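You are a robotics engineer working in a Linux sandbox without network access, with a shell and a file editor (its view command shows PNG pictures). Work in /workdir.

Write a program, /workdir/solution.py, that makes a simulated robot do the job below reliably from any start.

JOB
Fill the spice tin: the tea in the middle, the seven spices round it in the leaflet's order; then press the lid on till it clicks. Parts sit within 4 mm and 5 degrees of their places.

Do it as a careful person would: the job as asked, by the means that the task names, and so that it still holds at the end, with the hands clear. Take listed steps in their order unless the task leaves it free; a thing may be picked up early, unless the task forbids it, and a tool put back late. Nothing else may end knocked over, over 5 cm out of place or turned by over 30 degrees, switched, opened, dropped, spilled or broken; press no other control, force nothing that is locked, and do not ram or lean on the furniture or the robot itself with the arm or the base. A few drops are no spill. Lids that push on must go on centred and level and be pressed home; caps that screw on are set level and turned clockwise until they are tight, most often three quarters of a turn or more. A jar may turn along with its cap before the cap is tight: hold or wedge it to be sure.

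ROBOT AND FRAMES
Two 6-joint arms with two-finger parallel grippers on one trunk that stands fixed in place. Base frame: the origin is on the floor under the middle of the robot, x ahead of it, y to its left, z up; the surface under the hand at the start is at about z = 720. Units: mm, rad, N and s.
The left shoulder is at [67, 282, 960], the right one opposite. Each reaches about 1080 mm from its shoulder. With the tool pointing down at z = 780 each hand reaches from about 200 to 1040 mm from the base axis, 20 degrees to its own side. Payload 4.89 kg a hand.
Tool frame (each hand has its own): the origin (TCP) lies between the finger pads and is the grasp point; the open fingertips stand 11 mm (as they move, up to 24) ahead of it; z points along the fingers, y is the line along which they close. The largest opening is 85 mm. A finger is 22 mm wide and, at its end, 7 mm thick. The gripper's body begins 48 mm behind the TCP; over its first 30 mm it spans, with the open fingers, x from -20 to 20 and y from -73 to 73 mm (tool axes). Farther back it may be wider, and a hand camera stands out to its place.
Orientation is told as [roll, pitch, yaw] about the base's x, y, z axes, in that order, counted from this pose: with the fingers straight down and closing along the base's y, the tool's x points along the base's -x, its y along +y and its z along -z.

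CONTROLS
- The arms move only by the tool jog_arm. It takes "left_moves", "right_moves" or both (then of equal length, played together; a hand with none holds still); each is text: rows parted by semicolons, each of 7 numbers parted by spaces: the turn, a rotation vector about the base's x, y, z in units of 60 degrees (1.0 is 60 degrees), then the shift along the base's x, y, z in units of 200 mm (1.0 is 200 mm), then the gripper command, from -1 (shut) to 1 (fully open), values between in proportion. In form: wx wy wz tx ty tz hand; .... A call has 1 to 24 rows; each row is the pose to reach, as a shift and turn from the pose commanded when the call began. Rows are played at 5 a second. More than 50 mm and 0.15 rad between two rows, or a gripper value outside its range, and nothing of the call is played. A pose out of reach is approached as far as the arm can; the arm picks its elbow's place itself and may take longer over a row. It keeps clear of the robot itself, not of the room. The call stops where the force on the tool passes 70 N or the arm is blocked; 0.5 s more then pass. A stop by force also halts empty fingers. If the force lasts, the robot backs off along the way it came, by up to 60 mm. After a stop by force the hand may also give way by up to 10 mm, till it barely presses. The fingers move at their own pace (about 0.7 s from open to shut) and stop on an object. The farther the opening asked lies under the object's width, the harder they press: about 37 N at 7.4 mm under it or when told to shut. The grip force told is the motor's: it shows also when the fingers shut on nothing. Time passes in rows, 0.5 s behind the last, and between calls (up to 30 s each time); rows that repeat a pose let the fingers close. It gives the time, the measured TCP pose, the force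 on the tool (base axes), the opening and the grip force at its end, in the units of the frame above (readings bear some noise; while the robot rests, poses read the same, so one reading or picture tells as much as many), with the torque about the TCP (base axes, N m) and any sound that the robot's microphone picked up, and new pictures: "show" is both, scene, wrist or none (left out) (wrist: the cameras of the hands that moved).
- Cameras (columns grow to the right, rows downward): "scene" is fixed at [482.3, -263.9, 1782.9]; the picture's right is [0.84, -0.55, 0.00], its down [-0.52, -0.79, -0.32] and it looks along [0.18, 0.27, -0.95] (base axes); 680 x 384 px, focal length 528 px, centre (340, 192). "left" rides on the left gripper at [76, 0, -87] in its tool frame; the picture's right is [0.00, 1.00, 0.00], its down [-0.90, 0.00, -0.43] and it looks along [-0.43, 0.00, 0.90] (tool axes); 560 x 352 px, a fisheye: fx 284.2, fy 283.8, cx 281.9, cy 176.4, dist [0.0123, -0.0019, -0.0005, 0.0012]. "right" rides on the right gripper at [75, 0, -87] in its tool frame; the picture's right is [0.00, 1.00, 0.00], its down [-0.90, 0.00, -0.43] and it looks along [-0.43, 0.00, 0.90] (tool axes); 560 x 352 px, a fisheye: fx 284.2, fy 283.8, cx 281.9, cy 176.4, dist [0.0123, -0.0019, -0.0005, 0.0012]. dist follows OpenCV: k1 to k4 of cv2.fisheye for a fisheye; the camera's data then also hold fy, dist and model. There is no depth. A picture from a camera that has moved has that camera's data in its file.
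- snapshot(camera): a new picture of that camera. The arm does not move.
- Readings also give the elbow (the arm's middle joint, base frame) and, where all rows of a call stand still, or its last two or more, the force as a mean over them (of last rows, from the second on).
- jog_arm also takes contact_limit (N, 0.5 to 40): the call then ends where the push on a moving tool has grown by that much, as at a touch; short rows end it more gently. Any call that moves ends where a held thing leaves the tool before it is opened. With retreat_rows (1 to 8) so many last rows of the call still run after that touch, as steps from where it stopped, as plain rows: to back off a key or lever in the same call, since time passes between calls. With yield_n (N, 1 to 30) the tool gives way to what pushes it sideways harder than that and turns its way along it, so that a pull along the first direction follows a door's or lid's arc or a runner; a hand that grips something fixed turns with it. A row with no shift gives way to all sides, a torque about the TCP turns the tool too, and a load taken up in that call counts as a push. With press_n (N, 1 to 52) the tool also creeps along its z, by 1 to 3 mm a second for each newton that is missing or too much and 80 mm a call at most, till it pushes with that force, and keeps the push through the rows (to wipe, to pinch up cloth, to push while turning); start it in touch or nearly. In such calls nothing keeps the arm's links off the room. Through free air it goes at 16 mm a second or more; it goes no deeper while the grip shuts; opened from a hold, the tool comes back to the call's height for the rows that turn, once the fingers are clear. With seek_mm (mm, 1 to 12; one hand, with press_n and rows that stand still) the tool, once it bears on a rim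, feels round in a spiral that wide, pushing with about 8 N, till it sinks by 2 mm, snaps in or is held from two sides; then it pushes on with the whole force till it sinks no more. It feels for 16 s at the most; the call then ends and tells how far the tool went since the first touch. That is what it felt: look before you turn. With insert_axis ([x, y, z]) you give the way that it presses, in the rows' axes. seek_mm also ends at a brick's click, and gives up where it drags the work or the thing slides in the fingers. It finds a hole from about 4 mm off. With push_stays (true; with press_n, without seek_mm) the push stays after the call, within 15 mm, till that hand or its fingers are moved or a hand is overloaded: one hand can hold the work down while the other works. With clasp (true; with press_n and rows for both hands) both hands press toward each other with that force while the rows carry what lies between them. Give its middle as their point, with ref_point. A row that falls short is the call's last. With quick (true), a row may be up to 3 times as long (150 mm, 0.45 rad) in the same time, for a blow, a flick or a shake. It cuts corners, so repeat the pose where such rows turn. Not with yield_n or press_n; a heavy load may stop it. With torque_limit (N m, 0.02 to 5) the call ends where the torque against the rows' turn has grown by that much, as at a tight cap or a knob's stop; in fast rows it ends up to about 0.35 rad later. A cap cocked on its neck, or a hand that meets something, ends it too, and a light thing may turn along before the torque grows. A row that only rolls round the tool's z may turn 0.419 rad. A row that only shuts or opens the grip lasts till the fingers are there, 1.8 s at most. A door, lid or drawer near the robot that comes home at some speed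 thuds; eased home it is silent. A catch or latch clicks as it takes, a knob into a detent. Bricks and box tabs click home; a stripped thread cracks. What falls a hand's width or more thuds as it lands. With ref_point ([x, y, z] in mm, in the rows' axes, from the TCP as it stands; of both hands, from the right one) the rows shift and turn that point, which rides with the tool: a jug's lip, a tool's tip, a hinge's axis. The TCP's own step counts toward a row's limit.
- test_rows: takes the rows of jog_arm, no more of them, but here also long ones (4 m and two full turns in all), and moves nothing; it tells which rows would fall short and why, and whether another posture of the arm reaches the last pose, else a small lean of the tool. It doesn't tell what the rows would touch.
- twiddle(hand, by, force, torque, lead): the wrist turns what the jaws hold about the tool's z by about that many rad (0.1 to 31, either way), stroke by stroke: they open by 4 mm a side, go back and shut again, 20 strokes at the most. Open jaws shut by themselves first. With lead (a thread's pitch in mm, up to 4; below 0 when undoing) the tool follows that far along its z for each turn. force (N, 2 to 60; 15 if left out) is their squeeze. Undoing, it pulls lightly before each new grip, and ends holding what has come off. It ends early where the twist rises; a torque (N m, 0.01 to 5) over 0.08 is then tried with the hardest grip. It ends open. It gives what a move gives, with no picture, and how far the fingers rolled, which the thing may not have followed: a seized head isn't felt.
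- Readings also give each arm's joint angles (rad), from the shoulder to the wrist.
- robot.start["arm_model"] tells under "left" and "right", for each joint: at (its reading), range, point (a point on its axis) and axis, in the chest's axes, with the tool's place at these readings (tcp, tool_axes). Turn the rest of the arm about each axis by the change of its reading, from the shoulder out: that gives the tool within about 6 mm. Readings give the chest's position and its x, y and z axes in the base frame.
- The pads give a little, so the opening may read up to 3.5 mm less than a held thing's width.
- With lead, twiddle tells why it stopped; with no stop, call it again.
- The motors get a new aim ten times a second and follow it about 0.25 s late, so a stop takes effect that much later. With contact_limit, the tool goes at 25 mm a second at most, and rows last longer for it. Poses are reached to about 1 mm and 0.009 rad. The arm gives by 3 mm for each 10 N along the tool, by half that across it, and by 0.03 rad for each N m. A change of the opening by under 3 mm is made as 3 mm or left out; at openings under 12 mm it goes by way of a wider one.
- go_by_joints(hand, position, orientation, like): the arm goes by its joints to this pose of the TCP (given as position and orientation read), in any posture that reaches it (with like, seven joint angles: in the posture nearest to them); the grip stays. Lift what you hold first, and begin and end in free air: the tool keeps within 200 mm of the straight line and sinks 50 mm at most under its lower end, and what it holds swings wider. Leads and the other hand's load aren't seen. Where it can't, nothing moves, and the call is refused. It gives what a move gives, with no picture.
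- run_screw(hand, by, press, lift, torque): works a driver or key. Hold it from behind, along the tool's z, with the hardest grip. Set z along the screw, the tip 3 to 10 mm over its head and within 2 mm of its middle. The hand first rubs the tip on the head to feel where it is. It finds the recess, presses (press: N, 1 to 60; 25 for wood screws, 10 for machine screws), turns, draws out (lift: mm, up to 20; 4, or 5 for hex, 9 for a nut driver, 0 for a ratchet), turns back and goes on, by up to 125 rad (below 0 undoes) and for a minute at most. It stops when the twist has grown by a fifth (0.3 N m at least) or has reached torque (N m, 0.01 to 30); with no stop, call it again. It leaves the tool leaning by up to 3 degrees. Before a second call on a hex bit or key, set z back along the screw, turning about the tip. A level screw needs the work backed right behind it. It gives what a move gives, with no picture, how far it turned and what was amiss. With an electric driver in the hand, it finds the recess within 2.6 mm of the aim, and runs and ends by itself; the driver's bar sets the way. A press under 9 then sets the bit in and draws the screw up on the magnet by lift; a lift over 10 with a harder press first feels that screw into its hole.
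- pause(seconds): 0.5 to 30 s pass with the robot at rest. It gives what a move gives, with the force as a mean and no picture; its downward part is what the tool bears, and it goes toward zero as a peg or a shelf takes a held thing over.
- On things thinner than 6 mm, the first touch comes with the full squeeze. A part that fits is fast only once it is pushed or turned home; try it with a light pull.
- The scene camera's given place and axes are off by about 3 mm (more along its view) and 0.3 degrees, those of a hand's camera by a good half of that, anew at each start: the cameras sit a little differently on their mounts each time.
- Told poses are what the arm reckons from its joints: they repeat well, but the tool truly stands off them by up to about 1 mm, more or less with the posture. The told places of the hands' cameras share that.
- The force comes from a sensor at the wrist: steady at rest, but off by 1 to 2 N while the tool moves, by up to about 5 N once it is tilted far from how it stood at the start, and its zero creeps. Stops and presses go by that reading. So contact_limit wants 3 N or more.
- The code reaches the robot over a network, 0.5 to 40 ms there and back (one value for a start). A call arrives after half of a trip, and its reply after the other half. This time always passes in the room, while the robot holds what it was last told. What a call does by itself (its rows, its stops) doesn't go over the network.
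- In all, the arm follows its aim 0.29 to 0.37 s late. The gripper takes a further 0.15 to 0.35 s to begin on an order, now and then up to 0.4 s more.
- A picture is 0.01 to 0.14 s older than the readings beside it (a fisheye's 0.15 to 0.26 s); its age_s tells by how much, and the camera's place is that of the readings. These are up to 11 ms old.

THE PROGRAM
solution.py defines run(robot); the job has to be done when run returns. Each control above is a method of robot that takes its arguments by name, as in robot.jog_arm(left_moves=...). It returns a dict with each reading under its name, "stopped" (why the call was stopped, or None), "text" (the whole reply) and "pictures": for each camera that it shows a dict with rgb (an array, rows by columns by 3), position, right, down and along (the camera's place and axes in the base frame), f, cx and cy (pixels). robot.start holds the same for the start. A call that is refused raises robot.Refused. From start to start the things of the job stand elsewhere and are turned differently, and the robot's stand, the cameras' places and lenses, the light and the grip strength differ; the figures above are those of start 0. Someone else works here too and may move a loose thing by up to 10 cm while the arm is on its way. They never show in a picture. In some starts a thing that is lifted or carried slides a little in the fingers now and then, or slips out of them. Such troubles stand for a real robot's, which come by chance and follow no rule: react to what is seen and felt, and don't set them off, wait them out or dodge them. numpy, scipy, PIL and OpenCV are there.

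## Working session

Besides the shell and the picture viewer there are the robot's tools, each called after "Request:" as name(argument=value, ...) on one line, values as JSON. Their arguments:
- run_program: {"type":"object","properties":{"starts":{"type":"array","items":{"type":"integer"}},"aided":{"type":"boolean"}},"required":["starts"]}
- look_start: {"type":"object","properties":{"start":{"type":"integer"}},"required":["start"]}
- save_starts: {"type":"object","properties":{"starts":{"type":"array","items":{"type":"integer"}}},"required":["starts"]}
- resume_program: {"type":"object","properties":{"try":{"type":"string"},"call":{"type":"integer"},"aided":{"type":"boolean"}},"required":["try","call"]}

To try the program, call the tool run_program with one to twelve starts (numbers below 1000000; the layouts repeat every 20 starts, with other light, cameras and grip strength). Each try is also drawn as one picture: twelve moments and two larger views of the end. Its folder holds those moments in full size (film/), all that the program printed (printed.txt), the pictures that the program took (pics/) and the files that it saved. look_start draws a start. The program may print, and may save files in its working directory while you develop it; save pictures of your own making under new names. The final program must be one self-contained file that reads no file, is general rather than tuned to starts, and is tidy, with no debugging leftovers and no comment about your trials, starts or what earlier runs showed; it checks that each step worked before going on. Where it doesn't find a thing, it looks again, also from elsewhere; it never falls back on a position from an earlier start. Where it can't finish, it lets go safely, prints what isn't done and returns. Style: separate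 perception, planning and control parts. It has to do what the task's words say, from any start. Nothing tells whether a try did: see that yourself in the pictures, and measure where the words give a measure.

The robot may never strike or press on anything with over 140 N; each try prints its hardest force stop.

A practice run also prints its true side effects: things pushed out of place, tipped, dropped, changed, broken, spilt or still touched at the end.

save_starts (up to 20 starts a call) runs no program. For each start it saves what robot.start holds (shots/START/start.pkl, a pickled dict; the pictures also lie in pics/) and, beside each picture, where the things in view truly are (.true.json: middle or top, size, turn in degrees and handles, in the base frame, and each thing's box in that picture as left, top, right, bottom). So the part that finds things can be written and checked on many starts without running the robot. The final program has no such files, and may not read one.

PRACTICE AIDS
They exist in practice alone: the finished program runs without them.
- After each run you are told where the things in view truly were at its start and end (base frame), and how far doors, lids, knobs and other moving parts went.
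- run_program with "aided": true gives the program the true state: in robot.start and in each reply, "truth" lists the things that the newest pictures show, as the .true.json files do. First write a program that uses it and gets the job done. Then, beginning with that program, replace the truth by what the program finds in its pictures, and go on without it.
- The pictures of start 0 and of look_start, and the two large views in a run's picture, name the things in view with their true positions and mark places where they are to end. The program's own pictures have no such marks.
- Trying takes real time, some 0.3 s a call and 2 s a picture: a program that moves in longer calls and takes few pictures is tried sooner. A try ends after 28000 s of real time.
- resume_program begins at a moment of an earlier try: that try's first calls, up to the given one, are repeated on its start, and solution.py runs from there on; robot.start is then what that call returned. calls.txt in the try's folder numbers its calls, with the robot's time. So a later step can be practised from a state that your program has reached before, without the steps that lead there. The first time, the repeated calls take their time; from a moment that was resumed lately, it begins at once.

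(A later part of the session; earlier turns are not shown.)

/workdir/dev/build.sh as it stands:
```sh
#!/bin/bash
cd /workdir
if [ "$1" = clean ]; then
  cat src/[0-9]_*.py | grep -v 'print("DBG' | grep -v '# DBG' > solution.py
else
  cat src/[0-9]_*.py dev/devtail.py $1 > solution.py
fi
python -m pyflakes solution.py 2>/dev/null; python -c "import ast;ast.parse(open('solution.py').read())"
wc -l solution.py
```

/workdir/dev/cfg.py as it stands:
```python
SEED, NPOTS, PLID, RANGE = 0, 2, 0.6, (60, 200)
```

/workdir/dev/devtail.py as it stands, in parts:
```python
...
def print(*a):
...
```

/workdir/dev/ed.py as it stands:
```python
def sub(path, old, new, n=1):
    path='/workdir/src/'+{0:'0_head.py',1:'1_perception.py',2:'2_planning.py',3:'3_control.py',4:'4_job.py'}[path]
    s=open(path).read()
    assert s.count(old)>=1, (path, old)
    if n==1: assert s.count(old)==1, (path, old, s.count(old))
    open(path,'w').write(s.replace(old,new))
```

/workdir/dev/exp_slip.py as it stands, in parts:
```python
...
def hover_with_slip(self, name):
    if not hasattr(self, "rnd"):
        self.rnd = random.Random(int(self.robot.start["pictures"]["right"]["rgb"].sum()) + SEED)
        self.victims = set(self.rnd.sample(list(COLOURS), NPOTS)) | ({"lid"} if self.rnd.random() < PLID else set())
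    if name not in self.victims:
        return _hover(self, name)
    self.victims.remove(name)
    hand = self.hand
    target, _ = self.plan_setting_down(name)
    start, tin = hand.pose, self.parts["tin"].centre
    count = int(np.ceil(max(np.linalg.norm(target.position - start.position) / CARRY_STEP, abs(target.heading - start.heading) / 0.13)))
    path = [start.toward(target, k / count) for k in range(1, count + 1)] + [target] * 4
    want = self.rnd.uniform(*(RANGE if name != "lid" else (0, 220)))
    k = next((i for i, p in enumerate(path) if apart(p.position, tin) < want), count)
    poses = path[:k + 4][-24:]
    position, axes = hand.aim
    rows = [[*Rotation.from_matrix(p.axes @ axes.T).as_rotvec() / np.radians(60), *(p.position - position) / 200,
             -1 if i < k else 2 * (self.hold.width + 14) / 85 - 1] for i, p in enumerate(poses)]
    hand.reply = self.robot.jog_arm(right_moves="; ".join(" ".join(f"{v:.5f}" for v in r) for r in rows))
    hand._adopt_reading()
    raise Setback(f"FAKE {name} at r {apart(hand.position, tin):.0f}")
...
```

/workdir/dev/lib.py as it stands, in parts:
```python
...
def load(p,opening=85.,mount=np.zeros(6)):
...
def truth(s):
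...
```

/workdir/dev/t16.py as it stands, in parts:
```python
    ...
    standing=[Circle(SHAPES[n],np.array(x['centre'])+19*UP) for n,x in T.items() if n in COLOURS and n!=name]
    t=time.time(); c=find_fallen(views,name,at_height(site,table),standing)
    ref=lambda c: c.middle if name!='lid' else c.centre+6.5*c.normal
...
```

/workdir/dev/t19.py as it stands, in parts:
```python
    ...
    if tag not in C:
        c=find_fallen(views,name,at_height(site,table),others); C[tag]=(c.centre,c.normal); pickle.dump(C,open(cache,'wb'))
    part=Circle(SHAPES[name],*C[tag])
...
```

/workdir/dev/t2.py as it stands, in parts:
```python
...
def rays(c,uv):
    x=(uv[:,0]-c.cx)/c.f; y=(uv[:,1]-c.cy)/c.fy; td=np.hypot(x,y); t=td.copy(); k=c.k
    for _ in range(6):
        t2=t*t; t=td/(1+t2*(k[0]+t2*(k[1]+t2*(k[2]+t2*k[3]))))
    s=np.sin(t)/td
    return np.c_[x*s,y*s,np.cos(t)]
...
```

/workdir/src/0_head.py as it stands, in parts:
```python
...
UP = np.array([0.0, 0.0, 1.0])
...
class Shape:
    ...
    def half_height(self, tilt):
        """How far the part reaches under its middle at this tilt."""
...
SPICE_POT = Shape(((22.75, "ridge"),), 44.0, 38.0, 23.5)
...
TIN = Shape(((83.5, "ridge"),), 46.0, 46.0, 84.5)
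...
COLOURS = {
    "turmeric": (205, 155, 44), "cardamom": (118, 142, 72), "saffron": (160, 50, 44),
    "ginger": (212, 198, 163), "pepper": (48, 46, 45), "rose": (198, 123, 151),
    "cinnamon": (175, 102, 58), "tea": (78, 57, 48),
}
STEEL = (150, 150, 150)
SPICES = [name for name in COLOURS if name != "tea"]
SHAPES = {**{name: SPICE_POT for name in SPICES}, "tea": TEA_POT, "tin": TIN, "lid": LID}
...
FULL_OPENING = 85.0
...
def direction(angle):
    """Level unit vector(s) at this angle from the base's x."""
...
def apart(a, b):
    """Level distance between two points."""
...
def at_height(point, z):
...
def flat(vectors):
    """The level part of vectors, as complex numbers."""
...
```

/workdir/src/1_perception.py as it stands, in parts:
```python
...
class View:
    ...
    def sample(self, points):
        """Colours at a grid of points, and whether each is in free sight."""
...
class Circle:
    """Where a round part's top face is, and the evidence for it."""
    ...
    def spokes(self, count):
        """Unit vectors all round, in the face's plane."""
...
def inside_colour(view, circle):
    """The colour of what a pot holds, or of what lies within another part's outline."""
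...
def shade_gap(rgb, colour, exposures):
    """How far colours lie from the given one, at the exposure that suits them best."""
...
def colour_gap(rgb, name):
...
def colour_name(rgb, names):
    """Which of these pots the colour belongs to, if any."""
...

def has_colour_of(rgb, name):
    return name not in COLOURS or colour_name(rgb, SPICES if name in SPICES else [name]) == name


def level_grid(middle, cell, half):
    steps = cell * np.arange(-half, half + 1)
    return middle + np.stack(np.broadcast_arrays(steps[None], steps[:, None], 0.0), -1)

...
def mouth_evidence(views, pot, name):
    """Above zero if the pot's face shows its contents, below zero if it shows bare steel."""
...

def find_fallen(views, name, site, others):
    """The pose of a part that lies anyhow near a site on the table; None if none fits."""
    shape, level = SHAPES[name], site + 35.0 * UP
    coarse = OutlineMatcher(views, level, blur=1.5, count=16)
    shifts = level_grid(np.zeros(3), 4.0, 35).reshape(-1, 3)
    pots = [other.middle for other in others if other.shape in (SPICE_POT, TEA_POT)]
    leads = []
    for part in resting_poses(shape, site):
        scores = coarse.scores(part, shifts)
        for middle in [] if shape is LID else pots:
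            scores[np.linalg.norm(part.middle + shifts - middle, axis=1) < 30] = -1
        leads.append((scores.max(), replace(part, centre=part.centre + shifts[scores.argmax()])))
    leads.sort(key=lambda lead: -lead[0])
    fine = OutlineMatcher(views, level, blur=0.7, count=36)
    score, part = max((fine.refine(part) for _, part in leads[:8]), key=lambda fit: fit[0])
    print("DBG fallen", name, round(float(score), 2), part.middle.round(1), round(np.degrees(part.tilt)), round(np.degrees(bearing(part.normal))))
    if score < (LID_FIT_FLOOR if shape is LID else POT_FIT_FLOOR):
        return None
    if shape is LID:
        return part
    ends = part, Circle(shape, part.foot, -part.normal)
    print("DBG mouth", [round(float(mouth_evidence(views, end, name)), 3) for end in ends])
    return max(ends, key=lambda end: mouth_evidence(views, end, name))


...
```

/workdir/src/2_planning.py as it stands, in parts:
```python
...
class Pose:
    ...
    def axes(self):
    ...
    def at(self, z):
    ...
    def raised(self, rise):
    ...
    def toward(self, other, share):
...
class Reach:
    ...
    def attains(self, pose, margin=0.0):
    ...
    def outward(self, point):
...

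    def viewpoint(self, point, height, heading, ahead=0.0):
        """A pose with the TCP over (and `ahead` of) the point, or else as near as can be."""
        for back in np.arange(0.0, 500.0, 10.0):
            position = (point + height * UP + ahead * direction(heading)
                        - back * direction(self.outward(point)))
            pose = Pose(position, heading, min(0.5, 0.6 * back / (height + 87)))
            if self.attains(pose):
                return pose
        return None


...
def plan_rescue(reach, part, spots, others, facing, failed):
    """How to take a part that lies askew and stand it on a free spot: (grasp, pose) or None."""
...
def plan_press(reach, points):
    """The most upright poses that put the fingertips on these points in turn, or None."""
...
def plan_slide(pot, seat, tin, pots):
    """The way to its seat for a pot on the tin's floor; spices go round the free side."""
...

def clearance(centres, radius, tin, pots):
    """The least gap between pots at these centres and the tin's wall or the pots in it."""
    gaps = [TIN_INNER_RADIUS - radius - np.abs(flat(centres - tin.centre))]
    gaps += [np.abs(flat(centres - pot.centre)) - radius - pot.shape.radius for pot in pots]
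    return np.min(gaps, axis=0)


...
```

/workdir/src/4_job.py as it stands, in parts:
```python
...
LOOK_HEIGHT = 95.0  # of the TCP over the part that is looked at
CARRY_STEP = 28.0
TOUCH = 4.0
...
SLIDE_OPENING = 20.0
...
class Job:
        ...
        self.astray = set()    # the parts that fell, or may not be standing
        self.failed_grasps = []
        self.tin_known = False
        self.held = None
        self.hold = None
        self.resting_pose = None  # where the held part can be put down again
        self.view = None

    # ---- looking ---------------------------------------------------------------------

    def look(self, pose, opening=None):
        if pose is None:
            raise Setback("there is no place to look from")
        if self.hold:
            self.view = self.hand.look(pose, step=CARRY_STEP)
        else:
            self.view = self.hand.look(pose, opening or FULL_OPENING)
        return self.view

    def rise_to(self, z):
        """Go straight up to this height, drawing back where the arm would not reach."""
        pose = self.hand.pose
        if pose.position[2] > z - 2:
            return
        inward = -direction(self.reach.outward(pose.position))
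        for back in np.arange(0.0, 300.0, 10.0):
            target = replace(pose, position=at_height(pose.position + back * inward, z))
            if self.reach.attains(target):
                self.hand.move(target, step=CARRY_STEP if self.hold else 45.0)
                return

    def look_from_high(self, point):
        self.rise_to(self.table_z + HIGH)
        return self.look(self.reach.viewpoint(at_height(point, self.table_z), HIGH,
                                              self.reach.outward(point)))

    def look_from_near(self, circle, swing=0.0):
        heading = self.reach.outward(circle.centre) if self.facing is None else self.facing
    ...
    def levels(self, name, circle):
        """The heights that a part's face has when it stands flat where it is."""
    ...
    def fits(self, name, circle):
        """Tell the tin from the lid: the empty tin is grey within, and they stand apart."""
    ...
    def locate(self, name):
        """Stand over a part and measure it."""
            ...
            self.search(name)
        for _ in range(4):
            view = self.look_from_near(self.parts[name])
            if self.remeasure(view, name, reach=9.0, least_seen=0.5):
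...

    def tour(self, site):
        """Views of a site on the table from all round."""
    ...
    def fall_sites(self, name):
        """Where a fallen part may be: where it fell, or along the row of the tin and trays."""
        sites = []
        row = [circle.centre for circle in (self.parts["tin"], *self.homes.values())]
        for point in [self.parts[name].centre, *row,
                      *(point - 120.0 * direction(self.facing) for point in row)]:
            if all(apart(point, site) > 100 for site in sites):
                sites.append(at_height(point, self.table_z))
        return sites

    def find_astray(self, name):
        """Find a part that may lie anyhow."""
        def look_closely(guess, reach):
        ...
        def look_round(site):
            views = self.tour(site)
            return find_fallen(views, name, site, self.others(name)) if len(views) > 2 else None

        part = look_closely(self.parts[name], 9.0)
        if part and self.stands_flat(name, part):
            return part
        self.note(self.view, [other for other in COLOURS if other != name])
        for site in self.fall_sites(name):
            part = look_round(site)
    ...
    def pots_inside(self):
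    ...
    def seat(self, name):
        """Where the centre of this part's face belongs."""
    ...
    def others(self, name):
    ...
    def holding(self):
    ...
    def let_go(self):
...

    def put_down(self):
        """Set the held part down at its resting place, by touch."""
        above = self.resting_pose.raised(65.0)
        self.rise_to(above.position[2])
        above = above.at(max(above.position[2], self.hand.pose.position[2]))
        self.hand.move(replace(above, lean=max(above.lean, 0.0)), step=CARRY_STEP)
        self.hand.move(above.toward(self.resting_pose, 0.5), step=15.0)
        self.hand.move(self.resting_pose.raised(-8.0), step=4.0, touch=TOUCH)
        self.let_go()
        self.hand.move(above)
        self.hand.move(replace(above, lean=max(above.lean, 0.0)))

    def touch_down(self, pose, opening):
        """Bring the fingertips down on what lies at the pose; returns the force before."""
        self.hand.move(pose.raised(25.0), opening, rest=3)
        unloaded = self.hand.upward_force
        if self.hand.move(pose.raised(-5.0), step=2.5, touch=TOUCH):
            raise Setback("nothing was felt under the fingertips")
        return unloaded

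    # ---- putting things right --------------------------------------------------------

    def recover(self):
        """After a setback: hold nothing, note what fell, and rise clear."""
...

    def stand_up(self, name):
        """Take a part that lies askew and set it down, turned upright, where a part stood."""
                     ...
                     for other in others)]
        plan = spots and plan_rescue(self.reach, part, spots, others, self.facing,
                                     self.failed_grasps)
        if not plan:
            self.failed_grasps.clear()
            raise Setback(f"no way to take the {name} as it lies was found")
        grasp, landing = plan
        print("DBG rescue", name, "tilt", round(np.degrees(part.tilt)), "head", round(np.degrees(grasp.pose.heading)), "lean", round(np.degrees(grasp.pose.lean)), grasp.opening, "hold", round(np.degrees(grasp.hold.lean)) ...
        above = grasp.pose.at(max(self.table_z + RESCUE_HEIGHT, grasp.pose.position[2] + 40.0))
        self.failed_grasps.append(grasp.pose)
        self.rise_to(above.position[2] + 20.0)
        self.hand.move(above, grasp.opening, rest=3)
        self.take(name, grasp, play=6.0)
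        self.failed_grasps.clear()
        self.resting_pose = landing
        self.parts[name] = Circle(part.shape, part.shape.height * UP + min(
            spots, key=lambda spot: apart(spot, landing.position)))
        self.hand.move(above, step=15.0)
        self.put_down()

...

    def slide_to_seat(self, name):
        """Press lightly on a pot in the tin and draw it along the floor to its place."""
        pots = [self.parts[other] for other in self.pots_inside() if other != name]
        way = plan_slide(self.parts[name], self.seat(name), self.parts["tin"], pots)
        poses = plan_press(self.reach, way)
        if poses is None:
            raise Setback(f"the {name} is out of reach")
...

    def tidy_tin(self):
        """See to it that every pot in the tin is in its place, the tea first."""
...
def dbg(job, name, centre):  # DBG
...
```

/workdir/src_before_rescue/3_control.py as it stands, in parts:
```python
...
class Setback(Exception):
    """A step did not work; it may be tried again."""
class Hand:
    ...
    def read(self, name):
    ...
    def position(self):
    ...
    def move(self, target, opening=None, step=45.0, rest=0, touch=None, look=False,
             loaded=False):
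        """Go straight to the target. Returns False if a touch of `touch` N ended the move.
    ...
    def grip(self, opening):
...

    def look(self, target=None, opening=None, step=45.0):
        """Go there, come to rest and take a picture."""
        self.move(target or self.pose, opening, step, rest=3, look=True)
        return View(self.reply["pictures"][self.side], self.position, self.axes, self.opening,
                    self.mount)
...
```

View /tmp/s.png

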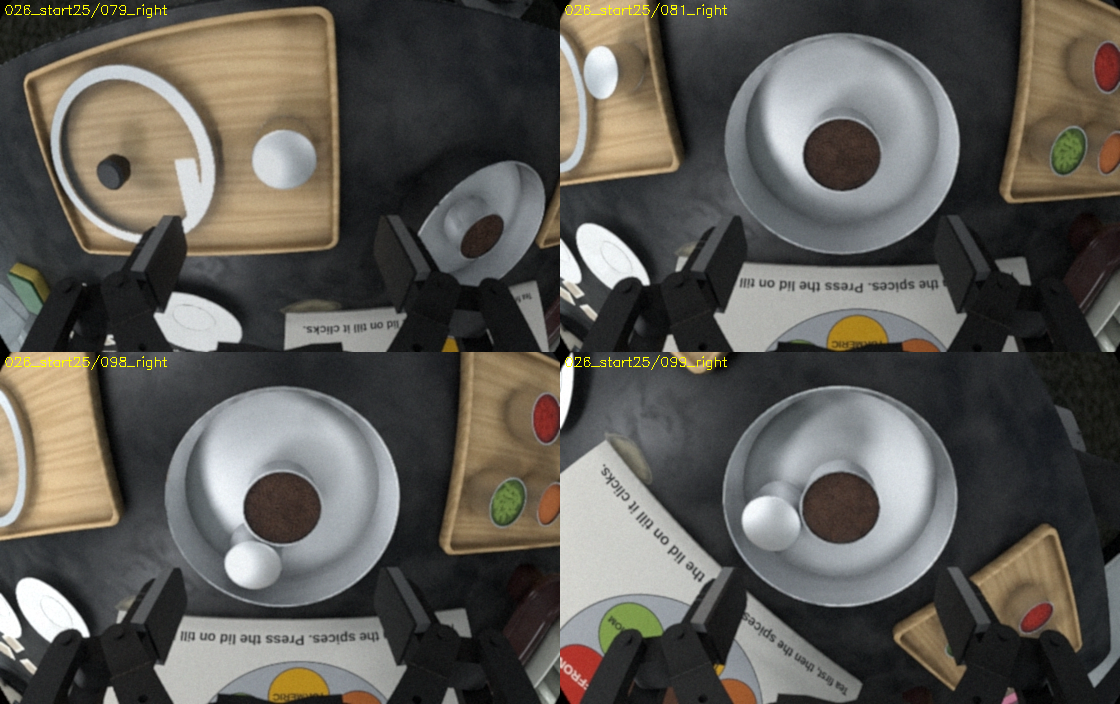

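```bash
cd /workdir; export OMP_NUM_THREADS=1 OPENBLAS_NUM_THREADS=1; python - <<'E'
exec(open('/workdir/dev/ed.py').read())
sub(1,'''def has_colour_of(rgb, name):
    return name not in COLOURS or colour_name(rgb, SPICES if name in SPICES else [name]) == name
''','''def has_colour_of(rgb, name):
    """Whether this is the named pot's colour rather than another's or that of bare steel."""
    if name not in COLOURS:
        return True
    return (colour_name(rgb, SPICES if name in SPICES else [name]) == name
            and colour_gap(rgb, name) < 2 * shade_gap(rgb, STEEL, np.geomspace(0.65, 1.7, 5)))
''')
sub(1,'''def find_fallen(views, name, site, others):
    """The pose of a part that lies anyhow near a site on the table; None if none fits."""
''','''def find_fallen(views, name, site, others, hint):
    """The pose of a part that lies anyhow near a site on the table; None if none fits.

    The hint is the way that a lying pot's mouth should point, as far as that is known.
    """
''')
sub(1,"key=lambda end: mouth_evidence(views, end, name))","key=lambda end: mouth_evidence(views, end, name) + 0.04 * end.normal @ hint)")
sub(2,'''    def viewpoint(self, point''','''    def drawn_in(self, pose):
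        """The pose, drawn back toward the arm's base as far as it takes to attain it."""
        inward = -direction(self.outward(pose.position))
        poses = (replace(pose, position=pose.position + back * inward)
                 for back in np.arange(0.0, 300.0, 10.0))
        return next(filter(self.attains, poses), pose)

    def detour(self, start, target):
        """The poses to pass through where the straight way would be out of reach."""
        poses = [start.toward(target, share) for share in np.linspace(0, 1, 7)[1:-1]]
        return [] if all(map(self.attains, poses)) else [self.drawn_in(pose) for pose in poses]

    def viewpoint(self, point''')
sub(4,'''    # ---- looking ---------------------------------------------------------------------

    def look(self, pose, opening=None):
        if pose is None:
            raise Setback("there is no place to look from")
        if self.hold:
            self.view = self.hand.look(pose, step=CARRY_STEP)
        else:
            self.view = self.hand.look(pose, opening or FULL_OPENING)
        return self.view

    def rise_to(self, z):
        """Go straight up to this height, drawing back where the arm would not reach."""
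        pose = self.hand.pose
        if pose.position[2] > z - 2:
            return
        inward = -direction(self.reach.outward(pose.position))
        for back in np.arange(0.0, 300.0, 10.0):
            target = replace(pose, position=at_height(pose.position + back * inward, z))
            if self.reach.attains(target):
                self.hand.move(target, step=CARRY_STEP if self.hold else 45.0)
                return
''','''    # ---- moving and looking ----------------------------------------------------------

    def travel(self, target, opening=FULL_OPENING, **options):
        """Go through free air: gently with a part in the hand, else with this opening."""
        opening, step = (None, CARRY_STEP) if self.held else (opening, 45.0)
        for pose in self.reach.detour(self.hand.pose, target):
            self.hand.move(pose, opening, step)
        self.hand.move(target, opening, step, **options)

    def rise_to(self, z):
        """Go straight up to this height, drawing back where the arm would not reach."""
        if self.hand.pose.position[2] < z - 2:
            self.hand.move(self.reach.drawn_in(self.hand.pose.at(z)),
                           step=CARRY_STEP if self.held else 45.0)

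    def look(self, pose, opening=FULL_OPENING):
        """Go there, come to rest and take a picture."""
        if pose is None:
            raise Setback("there is no place to look from")
        self.travel(pose, opening, rest=3, look=True)
        self.view = self.hand.view()
        return self.view
''')
sub(3,'''    def look(self, target=None, opening=None, step=45.0):
        """Go there, come to rest and take a picture."""
        self.move(target or self.pose, opening, step, rest=3, look=True)
        return''','''    def view(self):
        """The picture that came with the last move."""
        return''')
sub(4,'''        sites = []
        row = [circle.centre for circle in (self.parts["tin"], *self.homes.values())]
        for point in [self.parts[name].centre, *row,
                      *(point - 120.0 * direction(self.facing) for point in row)]:
''','''        fell, sites = self.parts[name].centre, []
        row = [circle.centre - nearer * direction(self.facing) for nearer in (0.0, 120.0)
               for circle in (self.parts["tin"], *self.homes.values())]
        for point in sorted([fell, *row], key=lambda point: apart(point, fell)):
''')
sub(4,'''            views = self.tour(site)
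            return find_fallen(views, name, site, self.others(name)) if len(views) > 2 else None

        part = look_closely(self.parts[name], 9.0)
''','''            views = self.tour(site)
            if len(views) < 3:
                return None
            return find_fallen(views, name, site, self.others(name), at_height(last.normal, 0.0))

        last = self.parts[name]
        part = look_closely(Circle(last.shape, last.centre), 9.0)
''')
s=open('/workdir/src/4_job.py').read()
a=s.index("    def put_down(self):"); b=s.index("    def touch_down(")
s=s[:a]+'''    def put_down(self):
        """Set the held part down by touch: at its resting pose, or else right where it is."""
        landing, self.resting_pose = self.resting_pose, None
        if landing is None:
            self.mark_astray()
            landing = self.hand.pose.at(self.table_z + 35.0)
            above = self.hand.pose
        else:
            self.rise_to(landing.position[2] + 65.0)
            above = landing.at(self.hand.pose.position[2])
            self.travel(self.upright(above))
            self.travel(above)
        self.hand.move(landing.raised(-8.0), step=4.0, touch=TOUCH)
        self.let_go()
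        self.hand.move(above)
        self.hand.move(self.upright(above))

    def upright(self, pose):
        """The pose without a backward lean, in which the wrist keeps over the hand."""
        return self.reach.drawn_in(replace(pose, lean=max(pose.lean, 0.0)))

'''+s[b:]
a=s.index("    def recover(self):"); b=s.index("    def stand_up(")
s=s[:a]+'''    def mark_astray(self):
        """Note that the part that was held is somewhere under the hand."""
        part = Circle(self.hold.shape, self.hand.position + self.hand.axes @ self.hold.offset)
        z = self.levels(self.held, part)[0]
        self.parts[self.held] = replace(part, centre=at_height(part.centre, z))
        self.astray.add(self.held)

    def recover(self):
        """After a setback: hold nothing, note what fell, and rise clear."""
        self.tin_known = False
        if self.held:
            self.hand.grip(0.0)
            if self.holding():
                self.put_down()
            else:
                self.mark_astray()
                self.held = self.hold = None
        self.rise_to(self.table_z + SPICE_POT.top + LOOK_HEIGHT)

'''+s[b:]
open('/workdir/src/4_job.py','w').write(s)
sub(4,'''        plan = spots and plan_rescue(''','''        spots.sort(key=lambda spot: apart(spot, part.centre))
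        plan = spots and plan_rescue(''')
sub(4,'''        self.hand.move(above, grasp.opening, rest=3)
''','''        self.travel(above, grasp.opening, rest=3)
''')
sub(4,'''        self.parts[name] = Circle(part.shape, part.shape.height * UP + min(
            spots, key=lambda spot: apart(spot, landing.position)))
''','''        spot = min(spots, key=lambda spot: apart(spot, landing.position))
        self.parts[name] = Circle(part.shape, spot + part.shape.height * UP,
                                  landing.axes @ grasp.pose.axes.T @ part.normal)
''')
sub(4,'''            for _ in range(4):
                part = self.parts[name] = self.find_astray(name)''','''            for _ in range(6):
                part = self.parts[name] = self.find_astray(name)''')
sub(4,'''        self.hand.move(pose.raised(25.0), opening, rest=3)
''','''        self.travel(pose.raised(25.0), opening, rest=3)
''')
E
sed -i 's/at_height(site,table),others)/at_height(site,table),others,np.zeros(3))/' dev/t19.py; sed -i 's/at_height(site,table),standing)/at_height(site,table),standing,np.zeros(3))/' dev/t16.py
cat > dev/t20.py <<'E'
exec(open('/workdir/dev/lib.py').read())
R={}
for s in range(60):
    T=truth(s)
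    for cam in ('left','right'):
        p=f'shots/{s}/pics/000_{cam}'
        if not os.path.exists(p+'.png'): continue
        v=load(p)
        for n in ('ginger','pepper','tea'):
            if n not in T: continue
            c=Circle(SHAPES[n],T[n]+19*UP)
            if not v.sample(c.centre+20*c.spokes(12)[None])[1].all(): continue
            col=inside_colour(v,c); R.setdefault(n,[]).append((float(colour_gap(col,n)/shade_gap(col,STEEL,np.geomspace(.65,1.7,5))),s,cam,col.round().tolist()))
for n,r in R.items(): print(n,len(r),[(round(a,2),b,c,d) for a,b,c,d in sorted(r)[::-1][:4]])
for col in ([204,208,214],[255,255,255],[170,168,160],[120,120,124],[230,225,210]):
    print(col,[has_colour_of(np.array(col,float),n) for n in ('ginger','pepper','tea')])
E
python dev/t20.py
```

```text
pepper 87 [(0.33, 54, 'right', [79.0, 76.0, 76.0]), (0.27, 38, 'right', [68.0, 63.0, 63.0]), (0.26, 48, 'right', [67.0, 64.0, 64.0]), (0.24, 24, 'right', [66.0, 64.0, 63.0])]
tea 70 [(0.52, 40, 'right', [108.0, 87.0, 79.0]), (0.4, 0, 'right', [87.0, 69.0, 62.0]), (0.38, 8, 'right', [101.0, 79.0, 72.0]), (0.36, 9, 'right', [96.0, 76.0, 68.0])]
ginger 61 [(0.82, 15, 'right', [255.0, 255.0, 242.0]), (0.75, 11, 'right', [255.0, 255.0, 246.0]), (0.74, 48, 'right', [255.0, 255.0, 227.0]), (0.65, 59, 'right', [255.0, 255.0, 226.0])]
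[204, 208, 214] [np.False_, False, False]
[255, 255, 255] [np.False_, False, False]
[170, 168, 160] [np.False_, False, np.False_]
[120, 120, 124] [np.False_, False, np.False_]
[230, 225, 210] [np.True_, False, False]
```

```bash
cd /workdir; export OMP_NUM_THREADS=1 OPENBLAS_NUM_THREADS=1; python - <<'E'
exec(open('/workdir/dev/ed.py').read())
sub(1,"colour_gap(rgb, name) < 2 * shade_gap","colour_gap(rgb, name) < 1.5 * shade_gap")
sub(2,'''def clearance(centres, radius, tin, pots):''','''def plan_nudge(part, others):
    """A stroke across the top of a hemmed-in pot that rolls or draws it toward more room."""
    shifts = 15.0 * direction(np.linspace(0, 2 * np.pi, 24, endpoint=False))
    crowding = np.zeros(len(shifts))
    for other in others:
        gaps = np.abs(flat(part.middle + shifts - other.centre)) - other.shape.radius
        crowding += np.exp(-(np.abs(gaps) if other.shape is TIN else gaps) / 12.0)
    top = part.middle + part.shape.half_height(part.tilt) * UP
    return [top - 0.4 * shifts[crowding.argmin()], top + 1.6 * shifts[crowding.argmin()]]


def clearance(centres, radius, tin, pots):''')
sub(4,'''        if not plan:
            self.failed_grasps.clear()
            raise Setback(f"no way to take the {name} as it lies was found")
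''','''        if not plan:
            self.failed_grasps.clear()
            if name == "lid":
                raise Setback("no way to take the lid as it lies was found")
            print(f"there is no room for the fingers beside the {name}; nudging it")
            self.stroke(plan_nudge(part, others))
            return
''')
s=open('/workdir/src/4_job.py').read()
a=s.index("    def slide_to_seat(self, name):"); b=s.index("    def tidy_tin(")
s=s[:a]+s[b:]
open('/workdir/src/4_job.py','w').write(s)
sub(4,'''            self.tin_known = False
            self.slide_to_seat(name)
''','''            pots = [self.parts[other] for other in self.pots_inside() if other != name]
            self.stroke(plan_slide(self.parts[name], self.seat(name), self.parts["tin"], pots))
            self.parts[name] = Circle(SHAPES[name], self.seat(name))
''')
sub(4,'''    # ---- putting things right''','''    def stroke(self, way):
        """Press lightly on the top of a pot and draw it along a way."""
        poses = plan_press(self.reach, way)
        if poses is None:
            raise Setback("a pot is out of reach")
        self.tin_known = False
        self.touch_down(poses[0], SLIDE_OPENING)
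        z = self.hand.pose.position[2] - 1.0
        for pose in poses:
            self.hand.move(pose.at(z), step=4.0, loaded=True)
        self.hand.move(poses[-1].at(z + 30.0), step=10.0)

    # ---- putting things right''')
sub(4,"self.hand.move(pose.raised(-5.0), step=2.5, touch=TOUCH)","self.hand.move(pose.raised(-8.0), step=2.5, touch=TOUCH)")
s=open('dev/exp_slip.py').read().replace("i < k else","i < k - LEAD else")
open('dev/exp_slip.py','w').write(s)
E
printf 'SEED, NPOTS, PLID, RANGE, LEAD = 0, 3, 0.3, (30, 150), 0\n' > dev/cfg.py; dev/build.sh "dev/exp_slip.py dev/cfg.py"
cat > dev/log.sh <<'E'
#!/bin/bash
# dev/log.sh run starts...
r=$1; shift
for s in "$@"; do echo == $s; grep "fallen\|mouth\|found\|rescue\|setback\|lost\|stop\|missed\|slid\|nudg\|ring\|Error\|File" /workdir/runs/${r}_start$s/dbg.txt | sed 's/DBG //' | cut -c1-135; done
E
chmod +x dev/log.sh
```

```text
1926 solution.py
```

Request:
run_program(starts=[21,27,31,22,29,33], aided=true)

```text
start 21: the program ran to its end; ended at 572 s after 253 calls; force stops 0; side effects: none; picture: runs/028_start21/film.png
truly, at the start (base frame, mm): spice tin middle [844.0, 42.0, 743.0], turned -142.0 degrees; turmeric pot middle [608.0, 260.0, 745.0], turned -47.0 degrees; cardamom pot middle [700.0, 160.0, 745.0], turned 3.0 degrees; saffron pot middle [618.0, 131.0, 745.0], turned 53.0 degrees; ginger pot middle [526.0, 231.0, 745.0], turned 103.0 degrees; pepper pot middle [572.0, 181.0, 745.0], turned 153.0 degrees; rose petal pot middle [562.0, 310.0, 745.0], turned -157.0 degrees; cinnamon pot middle [654.0, 210.0, 745.0], turned -107.0 degrees; tea leaf pot middle [954.0, -134.0, 745.0], turned -63.0 degrees; window lid middle [1040.0, -247.0, 744.0], turned -53.0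 degrees; mug middle [729.0, 422.0, 844.0], turned -69.0 degrees; paper napkin middle [655.0, 512.0, 812.0], its own corners [[559.0, 512.0, 837.0], [653.0, 414.0, 834.0], [759.0, 520.0, 808.0], [663.0, 616.0, 808.0]], 100% lying open; paper napkin middle [654.0, 513.0, 810.0], its own corners [[558.0, 512.0, 835.0], [652.0, 414.0, 832.0], [758.0, 521.0, 807.0], [662.0, 617.0, 807.0]], 98% lying open; paper napkin middle [655.0, 512.0, 809.0], its own corners [[558.0, 511.0, 833.0], [653.0, 414.0, 831.0], [759.0, 520.0, 806.0], [663.0, 616.0, 806.0]], 100% lying open; paper napkin middle [654.0, 513.0, 808.0], its own corners [[558.0, 511.0, 832.0], [652.0, 414.0, 829.0], [758.0, 521.0, 805.0], [662.0, 617.0, 805.0]], 97% lying open; mug middle [783.0, 466.0, 844.0], turned -83.0 degrees
truly, at the end (base frame, mm): spice tin middle [845.0, 41.0, 743.0], turned -142.0 degrees; turmeric pot middle [804.0, 1.0, 743.0], turned -48.0 degrees; cardamom pot middle [851.0, -14.0, 743.0], turned 43.0 degrees; saffron pot middle [892.0, 11.0, 743.0], turned 106.0 degrees; ginger pot middle [899.0, 59.0, 743.0], turned 75.0 degrees; pepper pot middle [865.0, 94.0, 743.0], turned 152.0 degrees; rose petal pot middle [816.0, 90.0, 743.0], turned -84.0 degrees; cinnamon pot middle [788.0, 49.0, 743.0], turned -155.0 degrees; tea leaf pot middle [845.0, 41.0, 743.0], turned -57.0 degrees; window lid middle [845.0, 41.0, 775.0], turned -35.0 degrees; spice tin leaflet middle [1021.0, 202.0, 853.0], turned -45.0 degrees; spice tray middle [601.0, 208.0, 729.0], turned -47.0 degrees; lid tray middle [1014.0, -213.0, 729.0], turned -53.0 degrees
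[19] setback: FAKE tea at r 2
[28] the tea is 26 mm off its place; sliding it there
[34] the tea is 3 mm off its place; sliding it there
[46] setback: FAKE ginger at r 57
[61] the ginger lies askew; standing it up
[94] setback: FAKE saffron at r 26
[101] the saffron lies askew; standing it up
[128] the tea is 8 mm off its place; sliding it there
[189] setback: the arm was stopped (stopped in row 7 (right hand): the held thing left the tool)
[249] done: the tin is filled and its lid has clicked home

start 27: the program ran to its end; ended at 801 s after 384 calls; force stops 0; side effects: none; picture: runs/028_start27/film.png
truly, at the start (base frame, mm): spice tin middle [850.0, -37.0, 743.0], turned -121.0 degrees; turmeric pot middle [653.0, 227.0, 745.0], turned -44.0 degrees; cardamom pot middle [751.0, 133.0, 745.0], turned 6.0 degrees; saffron pot middle [671.0, 99.0, 745.0], turned 56.0 degrees; ginger pot middle [573.0, 193.0, 745.0], turned 106.0 degrees; pepper pot middle [622.0, 146.0, 745.0], turned 156.0 degrees; rose petal pot middle [605.0, 274.0, 745.0], turned -154.0 degrees; cinnamon pot middle [702.0, 180.0, 745.0], turned -104.0 degrees; tea leaf pot middle [999.0, -174.0, 745.0], turned -61.0 degrees; window lid middle [1088.0, -285.0, 744.0], turned -51.0 degrees; mug middle [765.0, 386.0, 844.0], turned -69.0 degrees; mug middle [819.0, 430.0, 844.0], turned -83.0 degrees; paper napkin middle [691.0, 477.0, 812.0], its own corners [[594.0, 476.0, 837.0], [688.0, 378.0, 834.0], [794.0, 484.0, 808.0], [698.0, 580.0, 808.0]], 100% lying open; paper napkin middle [690.0, 477.0, 810.0], its own corners [[594.0, 476.0, 835.0], [688.0, 379.0, 832.0], [794.0, 485.0, 807.0], [697.0, 581.0, 807.0]], 98% lying open; paper napkin middle [691.0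, 477.0, 809.0], its own corners [[594.0, 476.0, 833.0], [688.0, 378.0, 831.0], [794.0, 485.0, 806.0], [698.0, 581.0, 806.0]], 100% lying open; paper napkin middle [690.0, 477.0, 808.0], its own corners [[593.0, 476.0, 832.0], [688.0, 378.0, 829.0], [794.0, 485.0, 805.0], [697.0, 581.0, 805.0]], 97% lying open
truly, at the end (base frame, mm): spice tin middle [932.0, 5.0, 743.0], turned -125.0 degrees; turmeric pot middle [653.0, 227.0, 745.0], turned -44.0 degrees; cardamom pot middle [751.0, 133.0, 745.0], turned 6.0 degrees; saffron pot middle [671.0, 99.0, 745.0], turned 56.0 degrees; ginger pot middle [573.0, 193.0, 745.0], turned 106.0 degrees; pepper pot middle [622.0, 146.0, 745.0], turned 156.0 degrees; rose petal pot middle [605.0, 274.0, 745.0], turned -154.0 degrees; cinnamon pot middle [702.0, 180.0, 745.0], turned -104.0 degrees; tea leaf pot middle [1015.0, -189.0, 755.0], turned -129.0 degrees; window lid middle [1088.0, -285.0, 744.0], turned -51.0 degrees; lid tray middle [1062.0, -252.0, 729.0], turned -51.0 degrees
[19] setback: FAKE tea at r 4
[29] the tea lies askew; standing it up
[33] setback: the fingers met something on their way to the tea
[39] the tea lies askew; standing it up
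[43] setback: the fingers met something on their way to the tea
[49] the tea lies askew; standing it up
[52] setback: the fingers met something on their way to the tea
[58] the tea lies askew; standing it up
[82] the tea lies askew; standing it up
[110] the tea lies askew; standing it up
[138] the tea lies askew; standing it up
[166] the tea lies askew; standing it up
[194] the tea lies askew; standing it up
[212] setback: the tea does not stand up
[223] the tea lies askew; standing it up
[251] the tea lies askew; standing it up
[279] the tea lies askew; standing it up
[307] the tea lies askew; standing it up
[335] the tea lies askew; standing it up
[363] the tea lies askew; standing it up
[381] setback: the tea does not stand up
[381] not done (too many setbacks): the lid is not pressed home; pots not in the tin: turmeric, cardamom, saffron, ginger, pepper, rose, cinnamon, tea

start 31: the program ran to its end; ended at 581 s after 252 calls; force stops 0; side effects: none; picture: runs/028_start31/film.png
truly, at the start (base frame, mm): spice tin middle [840.0, 32.0, 743.0], turned -24.0 degrees; turmeric pot middle [583.0, 239.0, 745.0], turned -45.0 degrees; cardamom pot middle [679.0, 143.0, 745.0], turned 5.0 degrees; saffron pot middle [599.0, 111.0, 745.0], turned 55.0 degrees; ginger pot middle [503.0, 207.0, 745.0], turned 105.0 degrees; pepper pot middle [551.0, 159.0, 745.0], turned 155.0 degrees; rose petal pot middle [535.0, 288.0, 745.0], turned -155.0 degrees; cinnamon pot middle [631.0, 191.0, 745.0], turned -105.0 degrees; tea leaf pot middle [931.0, -129.0, 745.0], turned -52.0 degrees; window lid middle [1037.0, -224.0, 744.0], turned -42.0 degrees; mug middle [729.0, 422.0, 844.0], turned -69.0 degrees; mug middle [783.0, 465.0, 844.0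], turned -83.0 degrees; paper napkin middle [655.0, 512.0, 812.0], its own corners [[559.0, 511.0, 837.0], [653.0, 414.0, 834.0], [759.0, 520.0, 808.0], [663.0, 616.0, 808.0]], 100% lying open; paper napkin middle [655.0, 513.0, 810.0], its own corners [[558.0, 512.0, 835.0], [653.0, 414.0, 832.0], [758.0, 520.0, 807.0], [662.0, 616.0, 807.0]], 98% lying open; paper napkin middle [655.0, 512.0, 808.0], its own corners [[558.0, 511.0, 832.0], [652.0, 414.0, 829.0], [758.0, 521.0, 805.0], [662.0, 616.0, 805.0]], 97% lying open; tea cup middle [842.0, 533.0, 836.0], turned -52.0 degrees
truly, at the end (base frame, mm): spice tin middle [839.0, 33.0, 743.0], turned -24.0 degrees; turmeric pot middle [797.0, -5.0, 743.0], turned -20.0 degrees; cardamom pot middle [842.0, -24.0, 743.0], turned 49.0 degrees; saffron pot middle [885.0, 1.0, 743.0], turned -136.0 degrees; ginger pot middle [894.0, 49.0, 743.0], turned 85.0 degrees; pepper pot middle [860.0, 85.0, 743.0], turned 159.0 degrees; rose petal pot middle [811.0, 83.0, 743.0], turned -85.0 degrees; cinnamon pot middle [783.0, 42.0, 743.0], turned -151.0 degrees; tea leaf pot middle [839.0, 33.0, 743.0], turned 1.0 degrees; window lid middle [839.0, 33.0, 776.0], turned -27.0 degrees; spice tin leaflet middle [1021.0, 201.0, 853.0], turned -48.0 degrees; spice tray middle [579.0, 187.0, 729.0], turned -45.0 degrees; lid tray middle [1006.0, -196.0, 729.0], turned -42.0 degrees
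[20] setback: FAKE tea at r 1
[30] the tea lies askew; standing it up
[54] the tea lies askew; standing it up
[100] setback: FAKE saffron at r 54
[115] the saffron lies askew; standing it up
[161] setback: FAKE turmeric at r 62
[248] done: the tin is filled and its lid has clicked home

start 22: the program ran to its end; ended at 341 s after 166 calls; force stops 0; side effects: none; picture: runs/028_start22/film.png
truly, at the start (base frame, mm): spice tin middle [652.0, -67.0, 743.0], turned 35.0 degrees; turmeric pot middle [439.0, 152.0, 745.0], turned -46.0 degrees; cardamom pot middle [534.0, 54.0, 745.0], turned 4.0 degrees; saffron pot middle [453.0, 23.0, 745.0], turned 54.0 degrees; ginger pot middle [358.0, 120.0, 745.0], turned 104.0 degrees; pepper pot middle [406.0, 71.0, 745.0], turned 154.0 degrees; rose petal pot middle [392.0, 200.0, 745.0], turned -156.0 degrees; cinnamon pot middle [487.0, 103.0, 745.0], turned -106.0 degrees; tea leaf pot middle [754.0, -233.0, 745.0], turned -54.0 degrees; window lid middle [857.0, -331.0, 744.0], turned -44.0 degrees; mug middle [606.0, 359.0, 844.0], turned -83.0 degrees; mug middle [553.0, 316.0, 844.0], turned -69.0 degrees; tea cup middle [666.0, 427.0, 836.0], turned -52.0 degrees; spice tin leaflet middle [853.0, 104.0, 853.0], turned -51.0 degrees; tea cup middle [724.0, 474.0, 836.0], turned -47.0 degrees; serving tray middle [601.0, 460.0, 820.0], turned -45.0 degrees
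truly, at the end (base frame, mm): spice tin middle [653.0, -67.0, 743.0], turned 35.0 degrees; turmeric pot middle [610.0, -103.0, 743.0], turned -39.0 degrees; cardamom pot middle [653.0, -124.0, 743.0], turned 44.0 degrees; saffron pot middle [697.0, -102.0, 743.0], turned -17.0 degrees; ginger pot middle [708.0, -54.0, 743.0], turned 80.0 degrees; pepper pot middle [677.0, -17.0, 743.0], turned 178.0 degrees; rose petal pot middle [627.0, -17.0, 743.0], turned -33.0 degrees; cinnamon pot middle [597.0, -56.0, 743.0], turned -151.0 degrees; tea leaf pot middle [653.0, -68.0, 743.0], turned -54.0 degrees; window lid middle [653.0, -68.0, 776.0], turned -44.0 degrees; spice tin leaflet middle [853.0, 104.0, 853.0], turned -51.0 degrees; spice tray middle [434.0, 99.0, 729.0], turned -46.0 degrees; lid tray middle [827.0, -303.0, 729.0], turned -44.0 degrees; peanut packet middle [629.0, 573.0, 848.0], turned -46.0 degrees; mug middle [553.0, 316.0, 844.0], turned -69.0 degrees; mixture packet middle [575.0, 532.0, 828.0], turned -137.0 degrees
[67] setback: FAKE turmeric at r 56
[89] setback: FAKE rose at r 56
[103] the rose lies askew; standing it up
[136] setback: FAKE pepper at r 57
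[162] done: the tin is filled and its lid has clicked home

start 29: the program ran to its end; ended at 558 s after 250 calls; force stops 0; side effects: none; picture: runs/028_start29/film.png
truly, at the start (base frame, mm): spice tin middle [717.0, -19.0, 743.0], turned 39.0 degrees; turmeric pot middle [561.0, 252.0, 745.0], turned -48.0 degrees; cardamom pot middle [652.0, 151.0, 745.0], turned 2.0 degrees; saffron pot middle [569.0, 123.0, 745.0], turned 52.0 degrees; ginger pot middle [479.0, 225.0, 745.0], turned 102.0 degrees; pepper pot middle [524.0, 174.0, 745.0], turned 152.0 degrees; rose petal pot middle [516.0, 303.0, 745.0], turned -158.0 degrees; cinnamon pot middle [607.0, 202.0, 745.0], turned -108.0 degrees; tea leaf pot middle [868.0, -158.0, 745.0], turned -52.0 degrees; window lid middle [975.0, -252.0, 744.0], turned -42.0 degrees; mug middle [659.0, 422.0, 844.0], turned -69.0 degrees; mug middle [712.0, 466.0, 844.0], turned -83.0 degrees; paper napkin middle [584.0, 512.0, 812.0], its own corners [[488.0, 512.0, 837.0], [582.0, 414.0, 834.0], [688.0, 520.0, 808.0], [592.0, 616.0, 808.0]], 100% lying open; paper napkin middle [584.0, 513.0, 810.0], its own corners [[487.0, 512.0, 835.0], [582.0, 414.0, 832.0], [688.0, 521.0, 807.0], [591.0, 617.0, 807.0]], 98% lying open; paper napkin middle [584.0, 513.0, 808.0], its own corners [[487.0, 511.0, 832.0], [581.0, 414.0, 829.0], [687.0, 521.0, 805.0], [591.0, 617.0, 805.0]], 97% lying open; tea cup middle [771.0, 533.0, 836.0], turned -52.0 degrees
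truly, at the end (base frame, mm): spice tin middle [718.0, -19.0, 743.0], turned 39.0 degrees; turmeric pot middle [678.0, -60.0, 743.0], turned -51.0 degrees; cardamom pot middle [725.0, -76.0, 743.0], turned 41.0 degrees; saffron pot middle [766.0, -48.0, 743.0], turned -15.0 degrees; ginger pot middle [771.0, 1.0, 743.0], turned 82.0 degrees; pepper pot middle [735.0, 35.0, 743.0], turned 129.0 degrees; rose petal pot middle [686.0, 29.0, 743.0], turned -91.0 degrees; cinnamon pot middle [660.0, -13.0, 743.0], turned -151.0 degrees; tea leaf pot middle [717.0, -20.0, 743.0], turned -66.0 degrees; window lid middle [718.0, -19.0, 776.0], turned -41.0 degrees; spice tray middle [554.0, 200.0, 729.0], turned -48.0 degrees; lid tray middle [943.0, -224.0, 729.0], turned -42.0 degrees; spice tin leaflet middle [998.0, 255.0, 853.0], turned -44.0 degrees
[19] setback: FAKE tea at r 1
[31] the tea lies askew; standing it up
[52] the tea lies askew; standing it up
[85] setback: FAKE ginger at r 56
[100] the ginger is 47 mm off its place; sliding it there
[109] the ginger is 8 mm off its place; sliding it there
[181] setback: FAKE pepper at r 56
[193] the pepper lies askew; standing it up
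[246] done: the tin is filled and its lid has clicked home

start 33: the program ran to its end; ended at 570 s after 252 calls; force stops 0; side effects: none; picture: runs/028_start33/film.png
truly, at the start (base frame, mm): spice tin middle [753.0, 14.0, 743.0], turned -66.0 degrees; turmeric pot middle [544.0, 275.0, 745.0], turned -47.0 degrees; cardamom pot middle [637.0, 175.0, 745.0], turned 3.0 degrees; saffron pot middle [555.0, 146.0, 745.0], turned 53.0 degrees; ginger pot middle [463.0, 245.0, 745.0], turned 103.0 degrees; pepper pot middle [509.0, 195.0, 745.0], turned 153.0 degrees; rose petal pot middle [498.0, 324.0, 745.0], turned -157.0 degrees; cinnamon pot middle [591.0, 225.0, 745.0], turned -107.0 degrees; tea leaf pot middle [889.0, -138.0, 745.0], turned -60.0 degrees; window lid middle [980.0, -247.0, 744.0], turned -50.0 degrees; mug middle [659.0, 422.0, 844.0], turned -69.0 degrees; mug middle [712.0, 465.0, 844.0], turned -83.0 degrees; paper napkin middle [585.0, 512.0, 812.0], its own corners [[488.0, 511.0, 837.0], [582.0, 414.0, 834.0], [688.0, 520.0, 808.0], [592.0, 616.0, 808.0]], 100% lying open; paper napkin middle [584.0, 513.0, 810.0], its own corners [[488.0, 512.0, 835.0], [582.0, 414.0, 832.0], [688.0, 520.0, 807.0], [591.0, 616.0, 807.0]], 98% lying open; paper napkin middle [584.0, 512.0, 809.0], its own corners [[488.0, 511.0, 833.0], [582.0, 413.0, 831.0], [688.0, 520.0, 806.0], [592.0, 616.0, 806.0]], 100% lying open; paper napkin middle [584.0, 512.0, 808.0], its own corners [[487.0, 511.0, 832.0], [582.0, 414.0, 829.0], [688.0, 521.0, 805.0], [591.0, 616.0, 805.0]], 97% lying open
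truly, at the end (base frame, mm): spice tin middle [754.0, 14.0, 743.0], turned -67.0 degrees; turmeric pot middle [710.0, -22.0, 743.0], turned -45.0 degrees; cardamom pot middle [755.0, -43.0, 743.0], turned 48.0 degrees; saffron pot middle [798.0, -21.0, 743.0], turned -20.0 degrees; ginger pot middle [809.0, 27.0, 743.0], turned 68.0 degrees; pepper pot middle [778.0, 65.0, 743.0], turned 171.0 degrees; rose petal pot middle [729.0, 65.0, 743.0], turned -72.0 degrees; cinnamon pot middle [698.0, 26.0, 743.0], turned -153.0 degrees; tea leaf pot middle [753.0, 13.0, 743.0], turned -60.0 degrees; window lid middle [754.0, 13.0, 776.0], turned -40.0 degrees; spice tin leaflet middle [985.0, 237.0, 853.0], turned -50.0 degrees; spice tray middle [538.0, 223.0, 729.0], turned -47.0 degrees; lid tray middle [953.0, -214.0, 729.0], turned -50.0 degrees
[31] setback: FAKE ginger at r 44
[62] the ginger lies askew; standing it up
[87] the ginger lies askew; standing it up
[146] setback: FAKE turmeric at r 57
[161] the turmeric is 19 mm off its place; sliding it there
[186] setback: FAKE rose at r 57
[248] done: the tin is filled and its lid has clicked home
```

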